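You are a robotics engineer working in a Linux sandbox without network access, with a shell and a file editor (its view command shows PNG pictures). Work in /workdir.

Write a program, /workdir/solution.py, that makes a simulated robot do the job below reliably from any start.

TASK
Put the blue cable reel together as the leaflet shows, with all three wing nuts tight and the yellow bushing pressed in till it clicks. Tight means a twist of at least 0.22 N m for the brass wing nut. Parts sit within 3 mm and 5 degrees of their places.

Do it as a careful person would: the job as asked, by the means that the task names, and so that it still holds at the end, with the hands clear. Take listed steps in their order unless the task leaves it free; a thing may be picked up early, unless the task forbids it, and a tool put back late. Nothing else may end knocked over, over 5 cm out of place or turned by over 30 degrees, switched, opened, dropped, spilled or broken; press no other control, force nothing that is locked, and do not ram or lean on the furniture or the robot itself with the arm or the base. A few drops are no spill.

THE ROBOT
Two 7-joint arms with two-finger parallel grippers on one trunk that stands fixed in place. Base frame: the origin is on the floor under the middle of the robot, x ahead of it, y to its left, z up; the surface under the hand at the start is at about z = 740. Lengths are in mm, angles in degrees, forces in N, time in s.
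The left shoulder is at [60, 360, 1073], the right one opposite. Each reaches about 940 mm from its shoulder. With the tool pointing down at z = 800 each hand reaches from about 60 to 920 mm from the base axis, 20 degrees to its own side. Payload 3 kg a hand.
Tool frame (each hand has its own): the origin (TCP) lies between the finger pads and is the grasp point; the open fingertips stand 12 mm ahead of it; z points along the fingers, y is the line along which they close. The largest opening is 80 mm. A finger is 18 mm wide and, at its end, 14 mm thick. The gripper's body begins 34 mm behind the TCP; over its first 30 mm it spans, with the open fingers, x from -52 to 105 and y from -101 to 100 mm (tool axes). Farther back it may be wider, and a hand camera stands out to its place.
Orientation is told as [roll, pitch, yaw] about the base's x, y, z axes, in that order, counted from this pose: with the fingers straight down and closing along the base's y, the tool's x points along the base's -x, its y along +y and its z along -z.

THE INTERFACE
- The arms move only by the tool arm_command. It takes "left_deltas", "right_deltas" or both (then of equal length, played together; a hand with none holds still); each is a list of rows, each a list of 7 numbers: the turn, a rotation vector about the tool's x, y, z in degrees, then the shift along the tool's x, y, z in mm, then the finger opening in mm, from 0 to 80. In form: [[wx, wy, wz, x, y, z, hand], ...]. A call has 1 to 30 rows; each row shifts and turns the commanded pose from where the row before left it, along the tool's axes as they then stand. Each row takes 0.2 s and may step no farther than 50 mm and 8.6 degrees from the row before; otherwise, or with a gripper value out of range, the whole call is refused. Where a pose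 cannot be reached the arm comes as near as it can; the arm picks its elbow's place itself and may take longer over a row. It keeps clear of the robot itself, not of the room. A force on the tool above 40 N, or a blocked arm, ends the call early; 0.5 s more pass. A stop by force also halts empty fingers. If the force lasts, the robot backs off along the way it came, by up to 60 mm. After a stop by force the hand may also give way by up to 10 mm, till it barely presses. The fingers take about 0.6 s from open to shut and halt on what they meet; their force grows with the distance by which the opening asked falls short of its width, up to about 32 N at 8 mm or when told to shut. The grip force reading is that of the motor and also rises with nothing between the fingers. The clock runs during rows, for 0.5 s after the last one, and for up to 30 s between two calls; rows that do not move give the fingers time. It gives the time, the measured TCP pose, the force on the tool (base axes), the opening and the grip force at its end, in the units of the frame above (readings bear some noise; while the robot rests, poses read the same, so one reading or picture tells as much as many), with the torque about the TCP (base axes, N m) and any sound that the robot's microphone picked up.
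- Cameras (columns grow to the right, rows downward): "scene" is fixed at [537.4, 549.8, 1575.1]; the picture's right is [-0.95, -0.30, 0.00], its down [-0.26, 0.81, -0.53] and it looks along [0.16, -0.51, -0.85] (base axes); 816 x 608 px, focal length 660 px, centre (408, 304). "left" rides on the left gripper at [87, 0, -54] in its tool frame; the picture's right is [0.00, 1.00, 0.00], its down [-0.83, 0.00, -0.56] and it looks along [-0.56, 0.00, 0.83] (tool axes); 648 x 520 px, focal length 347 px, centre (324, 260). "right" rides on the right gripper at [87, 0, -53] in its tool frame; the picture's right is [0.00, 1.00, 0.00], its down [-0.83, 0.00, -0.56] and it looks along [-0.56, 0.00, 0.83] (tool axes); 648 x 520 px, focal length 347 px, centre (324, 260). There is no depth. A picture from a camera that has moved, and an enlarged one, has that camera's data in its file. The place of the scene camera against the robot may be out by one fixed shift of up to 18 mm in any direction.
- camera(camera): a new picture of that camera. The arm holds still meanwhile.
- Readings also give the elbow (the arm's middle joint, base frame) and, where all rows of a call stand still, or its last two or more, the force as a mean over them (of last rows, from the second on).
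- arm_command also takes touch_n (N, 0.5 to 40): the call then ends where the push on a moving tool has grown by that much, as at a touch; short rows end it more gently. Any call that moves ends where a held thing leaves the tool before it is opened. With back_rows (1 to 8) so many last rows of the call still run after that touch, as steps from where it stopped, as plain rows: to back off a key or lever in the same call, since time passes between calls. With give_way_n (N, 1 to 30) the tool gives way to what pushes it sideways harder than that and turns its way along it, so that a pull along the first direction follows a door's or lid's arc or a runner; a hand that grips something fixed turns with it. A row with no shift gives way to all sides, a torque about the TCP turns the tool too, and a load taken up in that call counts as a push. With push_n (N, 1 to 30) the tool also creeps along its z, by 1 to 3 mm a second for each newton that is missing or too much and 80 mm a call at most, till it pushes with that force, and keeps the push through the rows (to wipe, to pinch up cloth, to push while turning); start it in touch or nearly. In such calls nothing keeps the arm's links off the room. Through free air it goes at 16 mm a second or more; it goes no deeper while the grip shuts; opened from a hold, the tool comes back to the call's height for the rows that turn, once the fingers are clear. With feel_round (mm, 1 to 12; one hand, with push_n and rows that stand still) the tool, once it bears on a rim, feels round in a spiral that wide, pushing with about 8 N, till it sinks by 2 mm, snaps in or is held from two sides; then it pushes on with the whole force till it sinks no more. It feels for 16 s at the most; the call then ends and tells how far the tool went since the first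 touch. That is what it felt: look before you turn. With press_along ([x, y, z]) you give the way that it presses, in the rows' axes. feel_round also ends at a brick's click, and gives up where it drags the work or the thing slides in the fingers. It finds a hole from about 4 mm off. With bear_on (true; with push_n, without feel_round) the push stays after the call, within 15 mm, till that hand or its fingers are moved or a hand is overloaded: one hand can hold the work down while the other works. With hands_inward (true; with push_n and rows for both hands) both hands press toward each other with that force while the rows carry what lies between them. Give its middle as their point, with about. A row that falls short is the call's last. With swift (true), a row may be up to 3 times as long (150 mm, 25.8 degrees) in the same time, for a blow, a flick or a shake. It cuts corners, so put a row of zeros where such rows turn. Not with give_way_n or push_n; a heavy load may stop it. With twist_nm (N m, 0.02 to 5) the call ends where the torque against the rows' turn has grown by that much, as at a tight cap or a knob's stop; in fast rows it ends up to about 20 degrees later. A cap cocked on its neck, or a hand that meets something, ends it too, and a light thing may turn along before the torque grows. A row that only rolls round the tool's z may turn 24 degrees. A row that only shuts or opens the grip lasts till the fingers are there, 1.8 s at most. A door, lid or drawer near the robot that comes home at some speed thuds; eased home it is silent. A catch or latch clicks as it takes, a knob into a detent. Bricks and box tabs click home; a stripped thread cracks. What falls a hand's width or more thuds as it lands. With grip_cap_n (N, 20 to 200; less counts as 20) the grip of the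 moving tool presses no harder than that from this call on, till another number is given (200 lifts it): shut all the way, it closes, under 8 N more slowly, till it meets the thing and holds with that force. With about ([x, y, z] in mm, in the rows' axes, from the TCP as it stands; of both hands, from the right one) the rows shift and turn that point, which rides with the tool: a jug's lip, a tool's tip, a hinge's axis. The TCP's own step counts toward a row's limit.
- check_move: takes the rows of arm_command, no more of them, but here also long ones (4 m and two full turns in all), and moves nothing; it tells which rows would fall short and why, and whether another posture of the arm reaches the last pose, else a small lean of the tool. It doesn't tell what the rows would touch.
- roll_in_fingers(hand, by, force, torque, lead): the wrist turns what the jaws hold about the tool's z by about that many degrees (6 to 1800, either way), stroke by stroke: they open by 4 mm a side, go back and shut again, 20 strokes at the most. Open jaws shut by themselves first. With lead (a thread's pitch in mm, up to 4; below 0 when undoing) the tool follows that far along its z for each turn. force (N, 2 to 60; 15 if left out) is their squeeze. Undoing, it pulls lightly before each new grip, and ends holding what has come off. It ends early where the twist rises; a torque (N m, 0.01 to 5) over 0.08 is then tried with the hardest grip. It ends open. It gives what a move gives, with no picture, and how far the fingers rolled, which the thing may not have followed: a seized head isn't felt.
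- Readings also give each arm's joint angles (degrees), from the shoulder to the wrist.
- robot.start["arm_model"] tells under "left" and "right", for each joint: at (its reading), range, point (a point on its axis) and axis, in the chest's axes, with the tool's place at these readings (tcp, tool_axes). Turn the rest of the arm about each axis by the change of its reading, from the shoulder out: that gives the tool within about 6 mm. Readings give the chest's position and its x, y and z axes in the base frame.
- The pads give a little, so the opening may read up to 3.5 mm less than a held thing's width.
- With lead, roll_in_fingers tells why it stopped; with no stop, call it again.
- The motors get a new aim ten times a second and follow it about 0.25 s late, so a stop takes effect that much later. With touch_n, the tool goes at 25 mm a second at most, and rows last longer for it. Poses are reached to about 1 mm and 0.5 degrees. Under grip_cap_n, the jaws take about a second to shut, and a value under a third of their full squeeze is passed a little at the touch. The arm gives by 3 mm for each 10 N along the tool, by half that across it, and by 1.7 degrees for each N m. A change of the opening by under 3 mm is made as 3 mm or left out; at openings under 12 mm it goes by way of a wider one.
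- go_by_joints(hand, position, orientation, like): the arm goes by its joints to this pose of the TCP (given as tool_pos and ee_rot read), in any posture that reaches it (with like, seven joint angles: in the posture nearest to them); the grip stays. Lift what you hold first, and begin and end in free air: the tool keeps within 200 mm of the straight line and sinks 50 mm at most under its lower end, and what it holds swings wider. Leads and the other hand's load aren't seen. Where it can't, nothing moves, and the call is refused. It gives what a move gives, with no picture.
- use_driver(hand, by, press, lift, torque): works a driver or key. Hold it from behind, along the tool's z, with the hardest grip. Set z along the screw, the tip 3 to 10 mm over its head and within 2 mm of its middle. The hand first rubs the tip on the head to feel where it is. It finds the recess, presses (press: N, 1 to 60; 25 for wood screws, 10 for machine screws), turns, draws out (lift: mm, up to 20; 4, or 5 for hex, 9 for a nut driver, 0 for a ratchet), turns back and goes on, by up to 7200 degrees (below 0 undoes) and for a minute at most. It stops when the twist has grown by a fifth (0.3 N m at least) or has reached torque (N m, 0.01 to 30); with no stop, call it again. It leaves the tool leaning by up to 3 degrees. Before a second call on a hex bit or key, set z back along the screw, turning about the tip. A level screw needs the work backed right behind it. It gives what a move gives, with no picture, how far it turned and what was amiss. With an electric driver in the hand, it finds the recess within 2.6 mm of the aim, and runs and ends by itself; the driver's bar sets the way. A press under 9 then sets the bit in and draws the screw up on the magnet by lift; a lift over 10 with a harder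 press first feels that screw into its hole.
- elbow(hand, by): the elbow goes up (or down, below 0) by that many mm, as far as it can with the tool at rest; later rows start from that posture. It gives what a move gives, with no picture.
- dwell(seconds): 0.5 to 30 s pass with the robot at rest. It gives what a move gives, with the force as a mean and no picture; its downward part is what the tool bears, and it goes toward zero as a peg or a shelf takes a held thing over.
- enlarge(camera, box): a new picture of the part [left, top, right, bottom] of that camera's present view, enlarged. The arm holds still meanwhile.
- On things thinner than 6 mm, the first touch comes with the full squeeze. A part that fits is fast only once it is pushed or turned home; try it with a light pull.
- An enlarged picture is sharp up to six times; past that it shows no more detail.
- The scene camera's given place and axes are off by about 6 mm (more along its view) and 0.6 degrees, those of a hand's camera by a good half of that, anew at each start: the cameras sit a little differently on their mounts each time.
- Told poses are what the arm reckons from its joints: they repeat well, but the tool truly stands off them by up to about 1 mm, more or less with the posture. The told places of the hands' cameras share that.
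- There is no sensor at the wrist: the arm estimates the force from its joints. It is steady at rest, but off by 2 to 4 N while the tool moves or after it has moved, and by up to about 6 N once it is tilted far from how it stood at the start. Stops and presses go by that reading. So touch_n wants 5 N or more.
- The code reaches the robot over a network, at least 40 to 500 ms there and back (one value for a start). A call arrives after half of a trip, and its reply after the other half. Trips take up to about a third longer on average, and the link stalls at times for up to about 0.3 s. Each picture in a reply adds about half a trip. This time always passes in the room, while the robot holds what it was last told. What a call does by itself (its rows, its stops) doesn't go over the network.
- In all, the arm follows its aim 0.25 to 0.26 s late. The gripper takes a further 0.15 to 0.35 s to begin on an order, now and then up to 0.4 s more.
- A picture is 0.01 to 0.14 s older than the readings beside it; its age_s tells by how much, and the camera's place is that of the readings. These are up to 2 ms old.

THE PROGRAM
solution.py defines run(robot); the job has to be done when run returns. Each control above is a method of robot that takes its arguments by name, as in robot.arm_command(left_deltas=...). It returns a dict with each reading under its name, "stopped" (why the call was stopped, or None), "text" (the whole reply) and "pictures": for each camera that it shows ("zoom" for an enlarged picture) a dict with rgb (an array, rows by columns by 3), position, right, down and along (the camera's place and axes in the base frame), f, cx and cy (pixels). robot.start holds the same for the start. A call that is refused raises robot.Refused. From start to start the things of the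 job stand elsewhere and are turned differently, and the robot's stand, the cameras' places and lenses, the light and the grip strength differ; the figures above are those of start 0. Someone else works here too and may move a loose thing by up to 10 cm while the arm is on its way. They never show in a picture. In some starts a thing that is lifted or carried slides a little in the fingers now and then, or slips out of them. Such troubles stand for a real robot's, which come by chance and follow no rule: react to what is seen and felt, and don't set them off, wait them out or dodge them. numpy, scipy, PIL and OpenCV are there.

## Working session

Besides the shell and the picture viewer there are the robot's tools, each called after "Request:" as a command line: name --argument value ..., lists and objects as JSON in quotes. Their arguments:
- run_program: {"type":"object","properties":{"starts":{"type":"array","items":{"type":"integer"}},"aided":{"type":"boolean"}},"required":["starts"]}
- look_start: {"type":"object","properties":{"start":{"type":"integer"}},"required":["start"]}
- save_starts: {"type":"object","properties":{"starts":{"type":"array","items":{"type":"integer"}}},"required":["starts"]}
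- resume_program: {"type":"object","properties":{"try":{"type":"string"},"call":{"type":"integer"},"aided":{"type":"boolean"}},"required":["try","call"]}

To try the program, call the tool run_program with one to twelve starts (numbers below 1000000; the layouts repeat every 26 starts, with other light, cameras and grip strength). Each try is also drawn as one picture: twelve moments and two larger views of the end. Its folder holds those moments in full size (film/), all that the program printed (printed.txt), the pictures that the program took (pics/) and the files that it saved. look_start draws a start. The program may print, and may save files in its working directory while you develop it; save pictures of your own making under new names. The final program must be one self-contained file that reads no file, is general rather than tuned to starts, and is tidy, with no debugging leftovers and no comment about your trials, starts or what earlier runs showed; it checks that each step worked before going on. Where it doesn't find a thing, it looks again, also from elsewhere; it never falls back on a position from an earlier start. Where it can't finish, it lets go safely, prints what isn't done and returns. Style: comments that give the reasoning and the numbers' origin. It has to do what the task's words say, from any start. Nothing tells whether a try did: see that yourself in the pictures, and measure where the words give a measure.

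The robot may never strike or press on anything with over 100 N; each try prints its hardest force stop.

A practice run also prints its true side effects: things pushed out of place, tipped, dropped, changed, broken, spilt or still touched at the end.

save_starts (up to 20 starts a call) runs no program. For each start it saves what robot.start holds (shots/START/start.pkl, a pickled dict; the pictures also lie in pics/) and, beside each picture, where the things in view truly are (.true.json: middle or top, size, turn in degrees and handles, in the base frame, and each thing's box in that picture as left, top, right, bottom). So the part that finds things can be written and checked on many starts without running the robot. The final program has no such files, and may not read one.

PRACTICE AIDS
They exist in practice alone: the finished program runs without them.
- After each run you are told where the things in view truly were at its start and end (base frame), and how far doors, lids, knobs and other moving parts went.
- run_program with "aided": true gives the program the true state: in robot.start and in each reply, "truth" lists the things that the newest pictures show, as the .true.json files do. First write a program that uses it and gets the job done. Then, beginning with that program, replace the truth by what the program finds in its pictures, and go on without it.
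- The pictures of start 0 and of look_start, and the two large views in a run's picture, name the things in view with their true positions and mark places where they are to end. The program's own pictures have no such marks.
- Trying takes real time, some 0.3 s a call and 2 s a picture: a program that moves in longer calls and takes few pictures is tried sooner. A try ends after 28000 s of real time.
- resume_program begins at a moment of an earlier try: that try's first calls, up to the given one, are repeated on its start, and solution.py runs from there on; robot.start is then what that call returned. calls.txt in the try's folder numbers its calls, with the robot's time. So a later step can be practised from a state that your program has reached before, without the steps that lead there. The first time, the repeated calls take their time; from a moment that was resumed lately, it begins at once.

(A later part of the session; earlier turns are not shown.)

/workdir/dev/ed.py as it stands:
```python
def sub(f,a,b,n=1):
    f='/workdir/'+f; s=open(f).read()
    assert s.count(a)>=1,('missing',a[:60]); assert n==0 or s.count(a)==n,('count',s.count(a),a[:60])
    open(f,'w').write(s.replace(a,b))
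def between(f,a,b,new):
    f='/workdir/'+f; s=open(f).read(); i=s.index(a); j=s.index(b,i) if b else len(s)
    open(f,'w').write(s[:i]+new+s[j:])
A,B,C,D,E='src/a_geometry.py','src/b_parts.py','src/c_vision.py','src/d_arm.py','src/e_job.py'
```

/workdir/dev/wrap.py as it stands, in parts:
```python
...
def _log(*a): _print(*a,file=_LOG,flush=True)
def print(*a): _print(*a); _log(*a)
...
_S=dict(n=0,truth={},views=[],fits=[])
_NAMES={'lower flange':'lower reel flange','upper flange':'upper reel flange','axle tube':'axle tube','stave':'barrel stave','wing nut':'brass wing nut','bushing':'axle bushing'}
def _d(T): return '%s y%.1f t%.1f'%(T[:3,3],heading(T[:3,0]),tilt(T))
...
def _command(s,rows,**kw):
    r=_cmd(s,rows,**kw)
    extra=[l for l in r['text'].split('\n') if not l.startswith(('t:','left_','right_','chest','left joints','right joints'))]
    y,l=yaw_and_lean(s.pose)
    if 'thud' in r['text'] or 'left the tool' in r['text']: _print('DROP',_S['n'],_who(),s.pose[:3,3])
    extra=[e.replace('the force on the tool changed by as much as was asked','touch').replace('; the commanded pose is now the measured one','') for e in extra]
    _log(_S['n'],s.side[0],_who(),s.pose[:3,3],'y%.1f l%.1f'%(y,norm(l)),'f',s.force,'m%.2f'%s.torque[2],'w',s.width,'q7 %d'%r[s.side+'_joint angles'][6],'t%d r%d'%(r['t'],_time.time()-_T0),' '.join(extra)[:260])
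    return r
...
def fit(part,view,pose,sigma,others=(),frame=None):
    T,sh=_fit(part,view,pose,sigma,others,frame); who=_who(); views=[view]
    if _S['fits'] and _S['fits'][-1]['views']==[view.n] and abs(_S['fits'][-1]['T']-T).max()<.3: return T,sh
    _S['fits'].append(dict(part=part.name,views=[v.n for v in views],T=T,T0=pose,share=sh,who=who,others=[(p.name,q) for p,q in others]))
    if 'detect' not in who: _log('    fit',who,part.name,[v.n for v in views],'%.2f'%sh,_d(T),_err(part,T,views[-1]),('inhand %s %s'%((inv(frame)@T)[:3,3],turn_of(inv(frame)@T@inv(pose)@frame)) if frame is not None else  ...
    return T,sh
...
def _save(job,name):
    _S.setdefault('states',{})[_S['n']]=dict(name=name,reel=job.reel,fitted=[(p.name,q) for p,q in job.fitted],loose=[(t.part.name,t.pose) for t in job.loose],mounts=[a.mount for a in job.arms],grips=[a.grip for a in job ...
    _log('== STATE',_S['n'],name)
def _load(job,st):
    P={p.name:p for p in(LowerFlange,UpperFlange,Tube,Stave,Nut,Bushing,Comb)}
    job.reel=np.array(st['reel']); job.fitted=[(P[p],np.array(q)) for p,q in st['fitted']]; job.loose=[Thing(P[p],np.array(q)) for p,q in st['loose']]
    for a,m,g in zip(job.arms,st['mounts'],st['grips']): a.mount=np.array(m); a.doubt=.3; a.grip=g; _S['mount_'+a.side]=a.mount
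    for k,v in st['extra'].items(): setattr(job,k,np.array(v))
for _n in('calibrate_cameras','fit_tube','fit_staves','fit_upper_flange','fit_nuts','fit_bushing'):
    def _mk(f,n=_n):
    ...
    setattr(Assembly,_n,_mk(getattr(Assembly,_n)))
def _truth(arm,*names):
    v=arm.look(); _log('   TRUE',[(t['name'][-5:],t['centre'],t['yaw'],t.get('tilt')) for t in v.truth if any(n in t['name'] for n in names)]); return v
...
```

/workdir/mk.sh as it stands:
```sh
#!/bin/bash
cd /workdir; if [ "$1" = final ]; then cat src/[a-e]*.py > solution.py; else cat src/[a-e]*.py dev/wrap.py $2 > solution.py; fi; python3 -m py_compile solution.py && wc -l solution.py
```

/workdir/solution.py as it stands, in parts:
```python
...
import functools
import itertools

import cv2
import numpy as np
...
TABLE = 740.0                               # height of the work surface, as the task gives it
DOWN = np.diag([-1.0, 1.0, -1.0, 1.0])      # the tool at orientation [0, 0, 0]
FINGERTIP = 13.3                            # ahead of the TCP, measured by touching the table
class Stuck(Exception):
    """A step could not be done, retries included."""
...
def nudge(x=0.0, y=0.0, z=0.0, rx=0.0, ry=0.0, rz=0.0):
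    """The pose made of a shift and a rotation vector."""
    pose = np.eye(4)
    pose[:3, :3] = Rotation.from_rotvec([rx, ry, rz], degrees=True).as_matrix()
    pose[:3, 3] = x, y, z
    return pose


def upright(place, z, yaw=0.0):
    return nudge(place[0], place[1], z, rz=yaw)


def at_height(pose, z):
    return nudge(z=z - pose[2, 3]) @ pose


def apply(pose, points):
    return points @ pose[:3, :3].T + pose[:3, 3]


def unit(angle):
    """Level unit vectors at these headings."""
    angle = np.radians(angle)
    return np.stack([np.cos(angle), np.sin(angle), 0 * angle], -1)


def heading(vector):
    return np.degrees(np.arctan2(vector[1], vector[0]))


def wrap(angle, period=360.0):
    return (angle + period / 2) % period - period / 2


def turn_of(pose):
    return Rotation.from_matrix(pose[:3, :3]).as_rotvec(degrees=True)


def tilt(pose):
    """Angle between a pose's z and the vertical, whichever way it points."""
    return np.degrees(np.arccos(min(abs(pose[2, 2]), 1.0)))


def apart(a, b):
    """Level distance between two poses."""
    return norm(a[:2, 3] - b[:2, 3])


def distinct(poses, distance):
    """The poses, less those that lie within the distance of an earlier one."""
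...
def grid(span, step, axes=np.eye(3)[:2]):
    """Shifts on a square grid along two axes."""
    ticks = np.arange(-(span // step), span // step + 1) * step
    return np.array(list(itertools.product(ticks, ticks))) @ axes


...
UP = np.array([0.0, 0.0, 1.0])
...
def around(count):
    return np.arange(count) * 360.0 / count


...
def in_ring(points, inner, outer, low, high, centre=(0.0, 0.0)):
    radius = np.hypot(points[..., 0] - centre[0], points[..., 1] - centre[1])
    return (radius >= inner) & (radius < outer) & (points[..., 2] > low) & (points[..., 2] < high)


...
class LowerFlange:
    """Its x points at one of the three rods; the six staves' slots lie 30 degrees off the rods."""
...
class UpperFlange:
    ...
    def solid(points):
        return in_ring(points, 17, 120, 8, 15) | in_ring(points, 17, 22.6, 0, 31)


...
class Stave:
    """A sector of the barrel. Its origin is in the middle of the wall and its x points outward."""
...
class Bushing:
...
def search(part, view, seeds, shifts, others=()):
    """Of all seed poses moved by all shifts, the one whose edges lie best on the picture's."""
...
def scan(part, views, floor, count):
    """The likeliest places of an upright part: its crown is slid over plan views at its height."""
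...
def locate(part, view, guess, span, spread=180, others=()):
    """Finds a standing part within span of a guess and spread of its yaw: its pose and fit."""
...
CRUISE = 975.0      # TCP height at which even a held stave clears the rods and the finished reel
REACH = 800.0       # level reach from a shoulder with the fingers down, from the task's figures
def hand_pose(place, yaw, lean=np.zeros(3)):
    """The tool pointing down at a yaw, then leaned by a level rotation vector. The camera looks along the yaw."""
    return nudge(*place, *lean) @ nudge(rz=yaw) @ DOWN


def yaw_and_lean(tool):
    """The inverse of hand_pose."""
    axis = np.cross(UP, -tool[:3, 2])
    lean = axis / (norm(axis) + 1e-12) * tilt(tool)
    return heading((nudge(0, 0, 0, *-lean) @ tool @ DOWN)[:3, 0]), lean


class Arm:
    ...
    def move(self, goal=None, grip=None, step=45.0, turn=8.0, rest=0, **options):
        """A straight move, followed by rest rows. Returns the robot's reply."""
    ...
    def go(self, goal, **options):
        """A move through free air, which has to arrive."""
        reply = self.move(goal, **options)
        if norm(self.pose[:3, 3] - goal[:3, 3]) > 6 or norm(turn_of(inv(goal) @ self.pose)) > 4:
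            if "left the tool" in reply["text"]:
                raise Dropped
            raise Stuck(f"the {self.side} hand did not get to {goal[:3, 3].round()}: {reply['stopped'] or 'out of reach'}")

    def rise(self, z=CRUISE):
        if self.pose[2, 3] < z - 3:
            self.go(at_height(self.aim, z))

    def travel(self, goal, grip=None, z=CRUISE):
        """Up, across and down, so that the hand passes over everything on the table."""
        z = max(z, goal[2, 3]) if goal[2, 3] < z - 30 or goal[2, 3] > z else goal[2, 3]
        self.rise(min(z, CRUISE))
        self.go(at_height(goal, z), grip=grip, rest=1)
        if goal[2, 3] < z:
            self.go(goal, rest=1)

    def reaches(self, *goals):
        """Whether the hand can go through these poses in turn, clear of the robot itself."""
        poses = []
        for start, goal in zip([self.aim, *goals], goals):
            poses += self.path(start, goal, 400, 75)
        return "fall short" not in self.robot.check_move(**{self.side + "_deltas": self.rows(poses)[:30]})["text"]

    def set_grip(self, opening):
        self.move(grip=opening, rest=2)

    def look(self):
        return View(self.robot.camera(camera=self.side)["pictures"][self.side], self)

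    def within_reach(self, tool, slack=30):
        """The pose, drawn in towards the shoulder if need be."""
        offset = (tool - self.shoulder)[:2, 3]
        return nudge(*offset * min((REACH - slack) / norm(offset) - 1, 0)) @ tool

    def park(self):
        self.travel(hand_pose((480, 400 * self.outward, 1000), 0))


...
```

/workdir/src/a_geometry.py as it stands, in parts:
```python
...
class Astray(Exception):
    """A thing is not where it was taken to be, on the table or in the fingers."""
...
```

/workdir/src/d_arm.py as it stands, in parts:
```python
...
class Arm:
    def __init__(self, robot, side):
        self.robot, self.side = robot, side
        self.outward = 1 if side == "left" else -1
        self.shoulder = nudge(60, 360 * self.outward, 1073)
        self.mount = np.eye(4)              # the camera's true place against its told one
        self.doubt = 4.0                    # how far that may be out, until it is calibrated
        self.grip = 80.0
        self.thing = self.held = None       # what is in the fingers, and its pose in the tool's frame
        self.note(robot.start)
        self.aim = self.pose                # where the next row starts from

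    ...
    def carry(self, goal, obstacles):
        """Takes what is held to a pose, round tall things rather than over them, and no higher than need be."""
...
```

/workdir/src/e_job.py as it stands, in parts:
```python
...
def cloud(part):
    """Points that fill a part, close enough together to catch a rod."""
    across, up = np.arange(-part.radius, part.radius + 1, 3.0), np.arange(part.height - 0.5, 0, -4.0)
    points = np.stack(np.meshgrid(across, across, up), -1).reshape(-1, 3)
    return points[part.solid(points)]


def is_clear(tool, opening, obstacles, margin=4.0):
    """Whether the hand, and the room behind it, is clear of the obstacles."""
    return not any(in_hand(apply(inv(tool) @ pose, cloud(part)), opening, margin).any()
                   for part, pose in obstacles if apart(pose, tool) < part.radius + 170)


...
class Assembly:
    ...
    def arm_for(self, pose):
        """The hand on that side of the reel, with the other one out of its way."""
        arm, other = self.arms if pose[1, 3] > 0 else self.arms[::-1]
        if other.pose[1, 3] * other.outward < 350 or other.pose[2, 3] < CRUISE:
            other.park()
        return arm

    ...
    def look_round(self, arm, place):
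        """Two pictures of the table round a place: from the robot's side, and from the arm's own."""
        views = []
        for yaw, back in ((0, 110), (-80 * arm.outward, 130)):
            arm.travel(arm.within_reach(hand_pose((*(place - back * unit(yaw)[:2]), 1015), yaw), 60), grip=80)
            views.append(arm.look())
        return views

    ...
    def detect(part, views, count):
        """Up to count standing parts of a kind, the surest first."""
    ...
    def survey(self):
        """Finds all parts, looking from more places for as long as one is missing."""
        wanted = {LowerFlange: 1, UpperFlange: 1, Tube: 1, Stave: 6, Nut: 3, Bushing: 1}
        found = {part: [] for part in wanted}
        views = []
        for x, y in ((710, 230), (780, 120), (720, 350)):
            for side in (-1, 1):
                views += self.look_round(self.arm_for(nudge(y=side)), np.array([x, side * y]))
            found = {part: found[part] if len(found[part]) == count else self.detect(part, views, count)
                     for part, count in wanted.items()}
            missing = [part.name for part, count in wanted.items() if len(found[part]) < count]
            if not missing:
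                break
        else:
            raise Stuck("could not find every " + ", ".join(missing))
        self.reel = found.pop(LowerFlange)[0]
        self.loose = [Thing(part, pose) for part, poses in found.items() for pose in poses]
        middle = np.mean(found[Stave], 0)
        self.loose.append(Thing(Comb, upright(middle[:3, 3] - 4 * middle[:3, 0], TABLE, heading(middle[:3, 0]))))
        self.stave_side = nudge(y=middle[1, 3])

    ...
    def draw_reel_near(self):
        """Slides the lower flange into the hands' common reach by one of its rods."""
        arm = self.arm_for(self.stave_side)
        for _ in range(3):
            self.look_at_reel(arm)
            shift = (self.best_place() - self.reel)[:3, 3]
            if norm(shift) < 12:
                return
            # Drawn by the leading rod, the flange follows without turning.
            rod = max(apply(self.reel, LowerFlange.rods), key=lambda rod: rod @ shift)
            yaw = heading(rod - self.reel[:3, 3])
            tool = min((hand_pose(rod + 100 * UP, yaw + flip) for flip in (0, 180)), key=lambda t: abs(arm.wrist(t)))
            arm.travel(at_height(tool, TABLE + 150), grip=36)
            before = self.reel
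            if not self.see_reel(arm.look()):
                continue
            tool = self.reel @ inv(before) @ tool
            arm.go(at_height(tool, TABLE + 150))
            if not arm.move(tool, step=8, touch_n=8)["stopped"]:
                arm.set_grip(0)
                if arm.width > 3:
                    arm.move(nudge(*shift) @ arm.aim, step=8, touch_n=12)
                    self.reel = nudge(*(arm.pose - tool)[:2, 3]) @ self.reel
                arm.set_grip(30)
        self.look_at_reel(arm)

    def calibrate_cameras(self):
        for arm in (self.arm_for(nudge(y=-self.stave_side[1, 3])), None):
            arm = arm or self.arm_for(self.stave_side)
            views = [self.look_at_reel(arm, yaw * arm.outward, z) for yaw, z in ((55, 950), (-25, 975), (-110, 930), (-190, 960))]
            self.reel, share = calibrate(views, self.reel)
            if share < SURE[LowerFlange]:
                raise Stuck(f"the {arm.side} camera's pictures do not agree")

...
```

```bash
cd /workdir && cat > /tmp/p1.txt <<'EOF'
# ---------------------------------------------------------------- ways to hold the parts

# pose: the tool in the part's frame; cost: how much worse than the plain hold; opening: to come
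# with; width: what the gripper reads when it has the part.
Hold = collections.namedtuple("Hold", "pose cost opening width")

# Near the top, so that the fingertips stay over the neighbours that the part is set between.
PLAIN = {Tube: Hold(hand_pose(83 * UP, 0), 0, 56, 31.8),
         Stave: Hold(hand_pose(92 * UP, 90), 0, 30, 7.2),
         UpperFlange: Hold(hand_pose(29.5 * UP, 0), 0, 70, 44.8),
         Nut: Hold(hand_pose(15.5 * UP, 0), 0, 30, 13.6),
         Bushing: Hold(hand_pose(26 * UP, 0), 0, 64, 39.0)}


def fitting_holds(part):
    """The holds from above in which a part can go into its place."""
    plain = PLAIN[part]
    if part is Stave:
        # Off the middle, or leaning, the hand gets to the back of the comb too.
        return [plain._replace(pose=nudge(*Stave.axis) @ nudge(rz=offset) @ nudge(*plain.pose[:3, 3] - Stave.axis, ry=across)
                               @ nudge(rz=yaw) @ DOWN @ nudge(ry=along), cost=3 * abs(offset) + 6 * abs(along) + 20 * abs(across))
                for yaw in (-90, 90) for offset in (0, -10, 10) for along in (0, -8, 8, -15, 15) for across in (0, -3, 3, -6, 6)]
    if part is Nut:
        # The pads hold the hub; the wings fit between them up to 30 degrees askew.
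        return [plain._replace(pose=nudge(rz=yaw + askew) @ plain.pose, cost=10 * abs(askew))
                for yaw in (0, 180) for askew in (0, -18, 18)]
    return [plain._replace(pose=nudge(rz=yaw) @ plain.pose) for yaw in around(12)]


def all_holds(part):
    """Also the holds from the side, for a part that lies, leans or is hemmed in."""
    plain = PLAIN[part]
    # Lines along which the pads can close: middle, yaw, opening, width.
    pinches = {Tube: [(z * UP, yaw, plain.opening, plain.width) for z in (80, 60) for yaw in around(12)],
               Stave: [((-5.4, 0, z), yaw, 80, 70.0) for z in (82, 60) for yaw in (0, 180)],
               UpperFlange: [],
               Nut: [(5 * UP, yaw, plain.opening, plain.width) for yaw in (0, 180, 20, 160, 200, 340)]
               + [(12 * UP, yaw, 52, 32.0) for yaw in (90, 270)],
               Bushing: [(16 * UP, yaw, plain.opening, plain.width) for yaw in around(24)]}[part]
    return fitting_holds(part) + [
        Hold(hand_pose(middle, yaw) @ nudge(ry=swing) @ nudge(z=-back), 50 + abs(swing) + 5 * back, opening, width)
        for middle, yaw, opening, width in pinches for back in (0, 3, 6, 9, 11.5, 14) if back < 7 or part is not Tube
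        for swing in (0, -21, 21, -38, 38, -53, 53, -70, 70, -90, 90)]


def squared(held, hold):
    """A part's pose in the tool's frame once the pads have turned it flat to them and centred it."""
    normal = held[:3, :3] @ unit(heading(hold.pose[:3, 1]))
    held = nudge(0, 0, 0, *np.degrees(np.cross(normal, (0, 1, 0)))) @ held
    return nudge(y=-apply(held, hold.pose[:3, 3])[1]) @ held


def approach(part, hold):
    """How far back along its fingers the hand has to start, for the tips to be 6 mm short of the part."""
    points = apply(inv(hold.pose), cloud(part))
    return FINGERTIP + 6 - points[abs(points[:, 0]) < 24, 2].min()


def about(point, angle):
    """A turn about the vertical through a point."""
    return nudge(*point) @ nudge(rz=angle) @ nudge(*-point)


# ---------------------------------------------------------------- the job

# The least share of a part's edges that has to be met in a picture. Wrong places meet about half.
SURE = {LowerFlange: 0.55, UpperFlange: 0.65, ClosedReel: 0.6, Tube: 0.6, Stave: 0.62, Nut: 0.45, Bushing: 0.5, Rod: 0.4}

# Seats in the lower flange's frame, measured on parts pushed into place.
SEATS = {Tube: [nudge(z=17, rz=yaw) for yaw in around(12)],
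         Stave: [nudge(z=8, rz=yaw) @ nudge(*-Stave.axis) for yaw in around(6) + 30],
         UpperFlange: [nudge(z=96, rz=yaw) for yaw in around(3)],
         Nut: [nudge(*rod[:2], 111) for rod in LowerFlange.rods],
         Bushing: [nudge(z=115, rz=yaw) for yaw in around(12)]}


class Thing:
    def __init__(self, part, pose):
        self.part, self.pose = part, pose


class Assembly:
    def __init__(self, robot):
        self.left, self.right = self.arms = Arm(robot, "left"), Arm(robot, "right")
        self.reel = None        # pose of the lower flange
        self.fitted = []        # (part, pose in the lower flange's frame) of all that is in place
        self.loose = []         # the things on the table

    # ---- what is where

    def arm_on(self, side):
        """The hand on the side with that sign of y, with the other one out of its way."""
        arm, other = self.arms if side > 0 else self.arms[::-1]
        if other.pose[1, 3] * other.outward < 390 or other.pose[2, 3] < 990:
            other.park()
        return arm

    def on_reel(self):
        return [(part, self.reel @ pose) for part, pose in self.fitted]

    def obstacles(self, but=None):
        return ([(LowerFlange, self.reel)] + self.on_reel()
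                + [(thing.part, thing.pose) for thing in self.loose if thing is not but])

    def things(self, part):
        return [thing for thing in self.loose if thing.part is part]

    def seats(self, part):
        return [pose for kind, pose in self.fitted if kind is part]

    def free_seats(self, part):
        return [seat for seat in SEATS[part] if all(apart(seat, taken) > 30 for taken in self.seats(part))]

EOF
cat > /tmp/p2.txt <<'EOF'
    def find_again(self, thing):
        """Looks for a thing that is not where it was; others of its kind do not count."""
        arm = self.arm_on(thing.pose[1, 3])
        others = [pose for part, pose in self.obstacles(thing) if part is thing.part]
        views = []
        for shift in ((0, 0), (70, 0), (0, 120), (0, -120)):
            views += self.look_round(arm, thing.pose[:2, 3] + shift)
            for pose in self.detect(thing.part, views, len(others) + 1):
                if all(apart(pose, other) > 20 for other in others):
                    thing.pose = pose
                    return
        raise Stuck(f"lost the {thing.part.name}")

    def top_flange(self):
        """The flange by which the reel is seen from above, and its pose in the reel's frame."""
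        return (ClosedReel, self.seats(UpperFlange)[0]) if self.seats(UpperFlange) else (LowerFlange, np.eye(4))

    def see_reel(self, view, close=False):
        """Updates the reel's pose from a picture. False if it is not about where it was.

        From close by too little of it is seen to search for it; then it is only trimmed.
        """
        part, local = self.top_flange()
        others = ([item for item in self.on_reel() if item[0] is not UpperFlange]
                  + [(thing.part, thing.pose) for thing in self.loose if apart(thing.pose, self.reel) < 170])
        if close:
            pose, share = fit(part, view, self.reel @ local, (0.5, 0.5, 0.3, 0, 0, 0.1), others)
        else:
            pose, share = locate(part, view, self.reel @ local, 12, 15, others)
        if share > SURE[part]:
            self.reel = at_height(pose @ inv(local), TABLE)
        return share > SURE[part] - 0.2 * close

    def look_at_reel(self, arm, yaw=0.0, z=975.0):
        """Finds the reel anew from above, also if it has been moved."""
        for _ in range(3):
            arm.travel(arm.within_reach(hand_pose((*(self.reel[:3, 3] - 40 * unit(yaw))[:2], z), yaw)))
            view = arm.look()
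            if self.see_reel(view):
                return view
            part, local = self.top_flange()
            for guess in scan(part, [view], TABLE + local[2, 3], 2):
                if apart(guess, self.reel) < 150:
                    yaw_before = heading((self.reel @ local)[:3, 0])
                    pose = locate(part, view, guess @ nudge(rz=yaw_before), 12)[0]
                    self.reel = at_height(pose @ inv(local), TABLE)
                    break
            z += 25
        raise Stuck("lost sight of the reel")

    def check_reel(self, arm):
        """Looks whether the parts on top are within the task's 3 mm and 5 degrees; any other is loose again."""
        doubtful = self.fitted[-1:] if self.seats(UpperFlange) else self.fitted
        for yaw in (0, -70 * arm.outward, -140 * arm.outward):
            view = self.look_at_reel(arm, yaw)
            doubtful = [item for item in doubtful if not self.is_seated(view, *item)]
            if not doubtful:
                return
        self.fitted = [item for item in self.fitted if all(item is not other for other in doubtful)]
        strays = [Thing(part, self.reel @ seat) for part, seat in doubtful]
        self.loose += strays
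        for thing in strays:
            self.find_again(thing)

    def is_seated(self, view, part, seat):
        part, goal = ClosedReel if part is UpperFlange else part, self.reel @ seat
        others = [item for item in self.on_reel() if apart(item[1], goal) > 1]
        pose, share = fit(part, view, goal, (2, 2, 2, 1.5, 1.5, 2 if part.symmetry else 0), others)
        miss = inv(goal) @ pose
        return share > SURE[part] and norm(miss[:3, 3]) < 3 and norm(turn_of(miss)) < 4

    # ---- getting ready

    def best_place(self):
        """Where the reel is in reach of both hands and leaves the most room round the other parts."""
        room = {Nut: 115, Bushing: 75}      # from the rim, for the hand's body beside them
        outlines = [apply(thing.pose, cloud(thing.part)[::7])[:, :2] for thing in self.loose]

        def cost(place):
            # The farthest wing nut stands some 40 mm beyond the middle.
            total = sum(3 * max(apart(place, arm.shoulder) - (REACH - 50), 0) for arm in self.arms) + 0.1 * apart(place, self.reel)
            way = np.linspace(self.reel[:2, 3], place[:2, 3], 6)
            for thing, points in zip(self.loose, outlines):
                if thing is not self.left.thing and thing is not self.right.thing:
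                    gaps = norm(points[:, None] - way, axis=2).min(0) - LowerFlange.radius
                    total += 50 * max(min(15, gaps[0] - 2) - gaps.min(), 0)
                    total += max(room.get(thing.part, -100) - apart(place, thing.pose) + LowerFlange.radius, 0) / 2
            return total

        # No nearer than x = 670, where the arms still have room to work side by side.
        return min((upright((x, y), TABLE) for x in range(670, 810, 6) for y in range(-60, 81, 6)), key=cost)

EOF
cat > /tmp/p3.txt <<'EOF'
    # ---- taking a part

    def choose_hold(self, arm, thing, holds, targets):
        """The best hold that is clear and in reach where the thing is and at one of the targets, and that target."""
        obstacles = self.obstacles(thing)

        def strain(tool):
            stretch, wrist = arm.stretch(tool), abs(arm.wrist(tool))
            if stretch > 12 or wrist > 170 or tool[2, 2] > -0.5:
                return np.inf
            return 10 * max(stretch + 8, 0) + wrist / 5 + 5 * max(wrist - 145, 0)

        @functools.lru_cache(None)
        def can_take(index):
            hold = holds[index]
            tool = thing.pose @ hold.pose
            hover = tool @ nudge(z=-approach(thing.part, hold) - 12)
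            return all(is_clear(nudge(z=z) @ pose, hold.opening, obstacles) for z in (0, 40, 80) for pose in (tool, hover))

        ranked = []
        for index, hold in enumerate(holds):
            tool = thing.pose @ hold.pose
            if is_clear(tool, hold.opening, ()) and (first := hold.cost + strain(tool)) < np.inf:
                ranked += [(first + strain(target @ hold.pose), index, target) for target in targets]
        tries = 0
        for cost, index, target in sorted(ranked, key=lambda item: item[0]):
            hold = holds[index]
            if cost < np.inf and tries < 40 and can_take(index) and is_clear(target @ hold.pose, hold.width + 10, obstacles, 1):
                tools = [pose @ hold.pose for pose in (thing.pose, target)]
                if arm.reaches(*[at_height(tool, z) for tool in tools for z in (CRUISE, tool[2, 3], CRUISE)]):
                    return hold, target
                tries += 1
        return None, None

    def grip(self, arm, thing, hold):
        """Looks closely, grips the thing and lifts it off."""
        part, back = thing.part, approach(thing.part, hold)
        arm.travel(thing.pose @ hold.pose @ nudge(z=-back - 12), grip=hold.opening)
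        view, pose = arm.look(), thing.pose
        if tilt(pose) < 2:
            pose, share = locate(part, view, pose, 12, 16)
        if tilt(thing.pose) >= 2 or part is Stave:      # a stave may lean in the comb
            pose, share = fit(part, view, pose, (1, 1, 0.3, 0.3, 1.5, 2 if part.symmetry else 0))
        tool = pose @ hold.pose
        if share < SURE[part] or not is_clear(nudge(z=1) @ tool, hold.opening, self.obstacles(thing), 1):
            raise Astray(thing)
        thing.pose = pose
        arm.go(tool @ nudge(z=-back))
        arm.move(tool, step=5, rest=1, touch_n=8)
        if norm((arm.pose - tool)[:3, 3]) < 3:
            arm.set_grip(0)
            if abs(arm.width - hold.width) < 3.5:
                arm.thing, arm.hold, arm.held = thing, hold, squared(inv(arm.pose) @ pose, hold)
                arm.go(nudge(z=6) @ arm.aim, step=3)
                return
            arm.set_grip(hold.opening)
        arm.go(tool @ nudge(z=-back))
        raise Astray(thing)

    def free_spots(self, arm, thing):
        """Places on this arm's side of the table with room all round, the best first."""
        outlines = [(apply(pose, cloud(part)[::7])[:, :2], 130 if part is LowerFlange else 60) for part, pose in self.obstacles(thing)]

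        def cost(place):
            gaps = [norm(points - place[:2, 3], axis=1).min() - thing.part.radius - room for points, room in outlines]
            return apart(place, thing.pose) - 10 * min(*gaps, 0) + 10 * max(apart(place, arm.shoulder) - REACH + 40, 0)

        near = int(570 + max(thing.part.radius, thing.part.height / 3))
        return distinct(sorted((upright((x, y * arm.outward), TABLE) for x in range(near, 860, 15) for y in range(60, 480, 15)), key=cost), 70)[:3]

    def set_down(self, arm, pose):
        """Carries what is held to a pose on the table, lowers it by touch and lets go."""
        arm.carry(pose, self.obstacles(arm.thing))
        tool = pose @ inv(arm.held)
        arm.move(nudge(z=12) @ tool, step=10, touch_n=8)
        arm.move(nudge(z=-12) @ tool, step=3, touch_n=6)
        back = approach(arm.thing.part, arm.hold)
        arm.set_grip(arm.hold.opening)
        arm.go(arm.aim @ nudge(z=-back), step=10)

    def stand_free(self, thing):
        """Takes a thing that lies or is hemmed in, and stands it where there is room."""
        for side in (thing.pose[1, 3], -thing.pose[1, 3]):
            arm = self.arm_on(side)
            targets = [spot @ nudge(rz=yaw) for spot in self.free_spots(arm, thing) for yaw in around(12)]
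            hold, target = self.choose_hold(arm, thing, all_holds(thing.part), targets)
            if hold:
                self.grip(arm, thing, hold)
                self.set_down(arm, target)
                return
        raise Stuck(f"no way to grip the {thing.part.name}")

    def take(self, side, thing, seats):
        """Picks a thing up so that it can go to one of the seats. Returns the arm and that seat."""
        for _ in range(3):
            arm = self.arm_on(side)
            hold, target = self.choose_hold(arm, thing, fitting_holds(thing.part), [self.reel @ seat for seat in seats])
            if hold:
                self.grip(arm, thing, hold)
                return arm, inv(self.reel) @ target
            self.stand_free(thing)
            self.find_again(thing)
        raise Stuck(f"no way to grip the {thing.part.name}")

    def recover(self, thing):
        """Frees the hand and finds the thing anew."""
        for arm in self.arms:
            if arm.thing and arm.width > 1.5:
                foot = apply(thing.pose, cloud(thing.part))[:, 2].min()
                self.set_down(arm, nudge(*(self.free_spots(arm, thing)[0] - at_height(thing.pose, foot))[:3, 3]) @ thing.pose)
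            arm.thing = None
        self.find_again(thing)

    # ---- putting a part in its place

    @staticmethod
    def see_held(arm):
        """A picture, in which the held part is found: it can slide and swing between the pads."""
        view, part, tool = arm.look(), arm.thing.part, arm.pose
        if abs(arm.width - arm.hold.width) > 4:
            raise Astray(arm.thing)
        spin = 2 if part.symmetry else 0
        pose, share = fit(part, view, tool @ arm.held, (0.5, 0.3, 0.5, 0.3, 0.7, spin), frame=tool)
        seeds = [tool @ nudge(ry=swing) @ arm.held for swing in range(-16, 17, 2)]
        rough = search(part, view, seeds, grid(10, 1, tool[:3, [0, 2]].T))
        slid, slid_share = fit(part, view, rough, (3, 0.7, 3, 0.7, 3, spin), frame=tool)
        if max(share, slid_share) > 0.4:
            arm.thing.pose = slid if slid_share > share + 0.06 else pose
            arm.held = inv(tool) @ arm.thing.pose
        return view

    def bring(self, arm, wait):
        """Carries the held part to a pose in the reel's frame and looks at both. Returns the picture."""
        for _ in range(3):
            if apart(arm.thing.pose, self.reel @ wait) > 20:
                arm.carry(self.reel @ wait, self.obstacles(arm.thing))
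            arm.move(self.reel @ wait @ inv(arm.held), step=10, rest=2, touch_n=8)
            view = self.see_held(arm)
            # The upper flange hides the reel, which was looked at just before it was fetched.
            if arm.thing.part is UpperFlange or self.see_reel(view, close=True):
                return view
            self.look_at_reel(arm)
        raise Stuck("lost sight of the reel")

    def lower(self, arm, seat, entry, touch):
        """Lowers the held part by touch from entry mm over its seat. Returns how high it stays."""
        tool = self.reel @ seat @ inv(arm.held)
        for goal in (at_height(tool, max(arm.aim[2, 3], tool[2, 3] + entry + 6)), nudge(z=entry + 3) @ tool, nudge(z=-4) @ tool):
            if arm.move(goal, step=4, rest=1, touch_n=touch)["stopped"]:
                break
        return (arm.pose - tool)[2, 3]

    def insert(self, arm, seat, wait, entry, touch=6):
        """Sets the held part in its seat. wait: where to look at both; entry: the height at which they meet."""
        for shift in [(0, 0), (0, 0), *1.3 * unit(around(4))[:, :2]]:
            self.bring(arm, seat @ wait)
            if abs(self.lower(arm, seat @ nudge(*shift), entry, touch)) < 2.5:
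                return
            arm.go(nudge(z=wait[2, 3]) @ at_height(arm.aim, (self.reel @ seat @ inv(arm.held))[2, 3]), step=6)
        raise Astray(arm.thing)

    def let_go(self, arm, seat):
        """Opens just enough to keep off the neighbours."""
        self.loose.remove(arm.thing)
        self.fitted.append((arm.thing.part, seat))
        arm.set_grip(arm.width + 12)
        arm.go(nudge(z=22) @ arm.aim, step=8)

    # ---- the leaflet's steps

    def fit_tube(self):
        tube = self.things(Tube)[0]
        arm, seat = self.take(tube.pose[1, 3], tube, SEATS[Tube])
        # The spigot stands 13 mm proud of the tube's seat.
        self.insert(arm, seat, nudge(z=21), 13)
        self.let_go(arm, seat)
        self.check_reel(arm)

    def next_slot(self, also_taken=()):
        """A free slot beside the staves that are in, and the turn that makes it face the comb."""
        taken = [*self.seats(Stave), *also_taken]
        free = [slot for slot in SEATS[Stave] if all(apart(slot, other) > 30 for other in taken)]
        beside = [slot for slot in free if any(apart(slot, other) < 80 for other in taken)] or free
        return min(((slot, wrap(60 * self.stave_side - heading((self.reel @ slot)[:3, 0]))) for slot in beside),
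                   key=lambda item: abs(item[1] - 20 * self.stave_side * bool(also_taken)), default=(None, None))

    def fit_stave(self):
        """Each stave goes in beside the last, so the leaflet's three neighbours come first."""
        slot, _ = self.next_slot()
        stave = min(self.things(Stave), key=lambda thing: apart(thing.pose, self.reel) + 3 * tilt(thing.pose))
        arm, slot = self.take(self.stave_side, stave, [slot])
        # It comes in from outside, where its slanting sides leave room, 9 mm over the groove's floor.
        self.insert(arm, slot, nudge(x=20, z=17), 9)
        # By the stave, the reel is turned until the next slot faces the comb. After the last one, two
        # rods are turned to the side that has two wing nuts.
        turn = self.next_slot([slot])[1]
        if turn is None:
            side = np.sign(np.median([nut.pose[1, 3] for nut in self.things(Nut)]))
            turn = wrap(-90 * side - heading(self.reel[:3, 0]), 120)
        shift = (self.best_place() - self.reel)[:3, 3]
        shift *= 15 / max(norm(shift), 15)
        moves = [nudge(*shift * part) @ about(self.reel[:3, 3], np.clip(turn, -75, 75) * part) for part in np.arange(1, 13) / 12]
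        tool = arm.pose
        if arm.reaches(moves[-1] @ tool):
            arm.move(*[move @ tool for move in moves], touch_n=14)
            self.reel = upright((arm.pose @ inv(tool) @ self.reel)[:3, 3], TABLE, heading((arm.pose @ inv(tool) @ self.reel)[:3, 0]))
        self.let_go(arm, slot)
        self.check_reel(arm)

    def fit_upper_flange(self):
        flange = self.things(UpperFlange)[0]
        self.look_at_reel(self.arm_on(flange.pose[1, 3]))
        arm, seat = self.take(flange.pose[1, 3], flange, SEATS[UpperFlange])
        # The rods' tips meet its underside 19 mm before it seats.
        self.insert(arm, seat, nudge(z=32), 20, touch=8)
        self.let_go(arm, seat)
        self.check_reel(arm)

    def hold_reel(self, holder, rod):
        """Presses the reel down with shut fingers, leaning away from the hand that turns a nut."""
        centre = at_height(self.reel, TABLE + 111)[:3, 3]       # on the upper flange's plate
        # At least 130 degrees round from the rod the two hands clear each other.
        angles = [angle for angle in around(36) if abs(wrap(angle - heading(rod - centre))) >= 130]
        for angle in sorted(angles, key=lambda angle: abs(wrap(angle - 95 * holder.outward))):
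            tool = hand_pose(centre + 96 * unit(angle) + 14 * UP, angle + 180, 38 * unit(angle + 90))
            outside = nudge(*60 * unit(angle)) @ at_height(tool, 975)
            if holder.reaches(outside, tool):
                holder.travel(outside, grip=0)
                holder.go(nudge(z=12) @ tool, rest=1)
                if holder.move(nudge(z=-12) @ tool, step=3, touch_n=6)["stopped"]:
                    holder.move(rest=4, push_n=10, bear_on=True, press_along=(-holder.pose[2, :3]).tolist())
                    return outside
        raise Stuck("the other hand cannot hold the reel")

    def start_nut(self, arm, seat):
        """Sets the held nut on its rod, whose tip then reaches 5 mm into it, and gives it half a turn."""
        for _ in range(4):
            view = self.bring(arm, nudge(z=26) @ seat)
            goal = at_height(self.reel @ seat, TABLE)
            rod, share = locate(Rod, view, goal, 4, 0, [(Nut, arm.thing.pose)])
            here = inv(self.reel) @ nudge(*(rod - goal)[:2, 3] * (share > SURE[Rod])) @ self.reel @ seat
            if self.lower(arm, here, 11, 5) > 9:
                arm.move(rest=3, push_n=4, feel_round=2)
            if 3 < (arm.thing.pose - self.reel @ seat)[2, 3] < 9:
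                # A light push lets the thread catch.
                arm.move(*[about(arm.thing.pose[:3, 3], -angle) @ arm.aim for angle in range(30, 181, 30)], push_n=3)
                return
            arm.go(nudge(z=20) @ arm.aim, step=6)
        raise Astray(arm.thing)

    def screw_down(self, arm, holder, rod, first):
        """Half turns, clockwise from above, with the fingers astride the hub and pushing the wings.

        A stroke starts at the yaw first and is 30 degrees longer than the half turn, which is the
        play of the wings. The thread has a pitch of 1 mm and takes some twelve strokes. The wings
        push the jaws apart, so the grip force tells the twist: 1 N while the nut runs free, 10 N at
        the task's 0.22 N m, and 16 N at 0.32 N m. The wings would force their way out at 0.55 N m.
        """
        def over(turned, z):
            return hand_pose((*rod[:2], z), first - turned)

        outside, turned = None, 180
        arm.set_grip(22)
        arm.move(grip=18, rest=1)
        for stroke in range(1, 20):
            # The fingertips follow the hub down, and stay 5 mm over the flange.
            z = TABLE + max(133.5 - 0.5 * stroke, 130)
            # Lifted 18 mm, they pass over the wings.
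            arm.move(at_height(arm.aim, z + 18), over(turned, z + 18), over(105, z + 18), over(0, z + 18), over(0, z + 6), over(0, z), turn=22)
            if arm.pose[2, 3] > z + 3.5:
                raise Stuck("the fingers land on a wing nut")
            turned = 20
            while turned < 210:
                turned = min(turned + (22 if outside is not None else 64 if stroke > 7 else 190), 210)
                arm.move(over(turned, z), turn=22, rest=int(outside is not None))
                if arm.squeeze > 15 or arm.squeeze > 11 and arm.width > 19.3:
                    arm.go(over(turned - 25, z))
                    arm.rise()
                    if outside is not None:
                        holder.go(nudge(z=15) @ holder.aim, outside)
                    return first - turned + 40
                if arm.squeeze > 3 and outside is None:
                    outside = self.hold_reel(holder, rod)
        raise Stuck("a wing nut does not get tight")

    def fit_nut(self):
        seat = min(self.free_seats(Nut), key=lambda seat: (self.reel @ seat)[1, 3])
        nut = min(self.things(Nut), key=lambda thing: thing.pose[1, 3])
        side = (self.reel @ seat - self.reel)[1, 3]
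        self.look_at_reel(self.arm_on(side))
        # Over these strokes the camera stays on the side away from the other hand.
        first = 95 - 90 * np.sign(side)
        arm, seat = self.take(side, nut, [seat @ nudge(rz=first + 6 + flip - heading(self.reel[:3, 0])) for flip in (0, 180)])
        if abs(wrap(yaw_and_lean(self.reel @ seat @ arm.hold.pose)[0] - first)) > 90:
            seat = seat @ nudge(rz=180)
        self.start_nut(arm, seat)
        wings = self.screw_down(arm, self.arms[arm is self.left], nut.pose[:3, 3], first)
        self.loose.remove(nut)
        self.fitted.append((Nut, seat @ nudge(rz=wings - first)))

    def fit_bushing(self):
        bushing = self.things(Bushing)[0]
        self.look_at_reel(self.arm_on(bushing.pose[1, 3]))
        arm, seat = self.take(bushing.pose[1, 3], bushing, SEATS[Bushing])
        # Set in the collar it rests 1 mm over its seat, with its cap 12 mm over its foot.
        self.insert(arm, nudge(z=1) @ seat, nudge(z=22), 11)
        arm.set_grip(arm.width + 12)
        # Opened by 22 mm, the fingertips bear on the cap on both sides of its bore.
        tool = hand_pose(apply(self.reel @ seat, (Bushing.height + FINGERTIP) * UP), yaw_and_lean(arm.pose)[0])
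        arm.go(nudge(z=10) @ tool, step=6)
        arm.set_grip(22)
        rest = arm.force[2]
        heard = arm.move(nudge(z=-6) @ tool, step=2, touch_n=6)["text"]
        # The arm gives by 3 mm for each 10 N, so each step adds 5 N.
        while not re.search("snap|click", heard) and arm.force[2] - rest < 36 and arm.aim[2, 3] > tool[2, 3] - 16:
            heard += arm.move(nudge(z=-1.5) @ arm.aim, rest=1)["text"]
        arm.rise()
        if not re.search("snap|click", heard):
            raise Astray(bushing)
        self.loose.remove(bushing)
        self.fitted.append((Bushing, seat))

    def remaining(self):
        """The parts still to be fitted, in the leaflet's order, each with its step."""
        order = ((Tube, 1, self.fit_tube), (Stave, 6, self.fit_stave), (UpperFlange, 1, self.fit_upper_flange),
                 (Nut, 3, self.fit_nut), (Bushing, 1, self.fit_bushing))
        return [(part, step) for part, count, step in order for _ in range(count - len(self.seats(part)))]

    def assemble(self):
        self.survey()
        self.draw_reel_near()
        self.calibrate_cameras()
        astray = None
        for _ in range(30):     # twelve parts, and room for mishaps
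            try:
                if astray:
                    self.recover(astray)
                    astray = None
                if not self.remaining():
                    return
                self.remaining()[0][1]()
            except Astray as mishap:
                astray = mishap.thing
        raise Stuck("too many mishaps")


def run(robot):
    job = Assembly(robot)
    try:
        job.assemble()
        print("The reel is together.")
    except Stuck as reason:
        print(f"Stopped: {reason}. Not fitted: {', '.join(part.name for part, _ in job.remaining())}.")
    for arm in job.arms:
        arm.park()
EOF
cat /tmp/p1.txt /tmp/keep1.txt /tmp/p2.txt /tmp/keep2.txt /tmp/p3.txt > src/e_job.py
cat > /tmp/e2.py <<'EOF'
exec(open('/workdir/dev/ed.py').read())
sub(E,"self.arm_for(nudge(y=side))","self.arm_on(side)")
sub(E,"self.stave_side = nudge(y=middle[1, 3])","self.stave_side = np.sign(middle[1, 3])")
sub(E,"arm = self.arm_for(self.stave_side)\n","arm = self.arm_on(self.stave_side)\n")
sub(E,'''        for arm in (self.arm_for(nudge(y=-self.stave_side[1, 3])), None):
            arm = arm or self.arm_for(self.stave_side)
''','''        for side in (-self.stave_side, self.stave_side):
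            arm = self.arm_on(side)
''')
sub(A,"import itertools\n","import itertools\nimport re\n")
sub(B,"in_ring(points, 17, 120, 8, 15) | in_ring(points, 17, 22.6, 0, 31)","in_ring(points, 17, 120, 8, 15) | in_ring(points, 17, 22.6, 0, 31) | in_ring(points, 64, 80, 0, 9)")
sub(D,"self.thing = self.held = None       # what is in the fingers, and its pose in the tool's frame","self.thing = self.hold = None       # what is in the fingers, and how it was taken\n        self.held = None                    # its pose in the tool's frame")
W='dev/wrap.py'
sub(W,"'axle tube':'axle tube'","'axle tube':'axle tube'")
between(W,"for _n in('calibrate_cameras'","def _truth(",'''for _n in('calibrate_cameras','fit_tube','fit_stave','fit_upper_flange','fit_nut','fit_bushing','recover'):
    def _mk(f,n=_n):
        def g(s,*a):
            try: r=f(s,*a)
            except Astray as e:
                _log('!! ASTRAY',n,e,_d(e.thing.pose),'line',[x.name for x in _tb.extract_tb(e.__traceback__)][1:]); _print('astray',_S['n'],n,e); _save(s,'astray %d'%s.loose.index(e.thing)); raise
            _save(s,n); return r
        g.__name__='_g'; return g
    setattr(Assembly,_n,_mk(getattr(Assembly,_n)))
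def _resume(robot,st):
    job=Assembly(robot); _load(job,st)
    job.survey=job.draw_reel_near=job.calibrate_cameras=lambda: None
    return job
''')
sub(W,"'w',s.width,","'w',s.width,'g',s.squeeze,")
sub(W,"s.torque[2]","r[s.side+'_ft_torque'][2]")
sub(W,"setattr(job,k,np.array(v))","setattr(job,k,v)")
sub(W,"if k not in('left','right','arms','reel','fitted','loose')","if k=='stave_side'")
EOF
python3 /tmp/e2.py && ./mk.sh && grep -n "arm_for\|GRIPS\|Dropped" solution.py
```

```text
1511 solution.py
```

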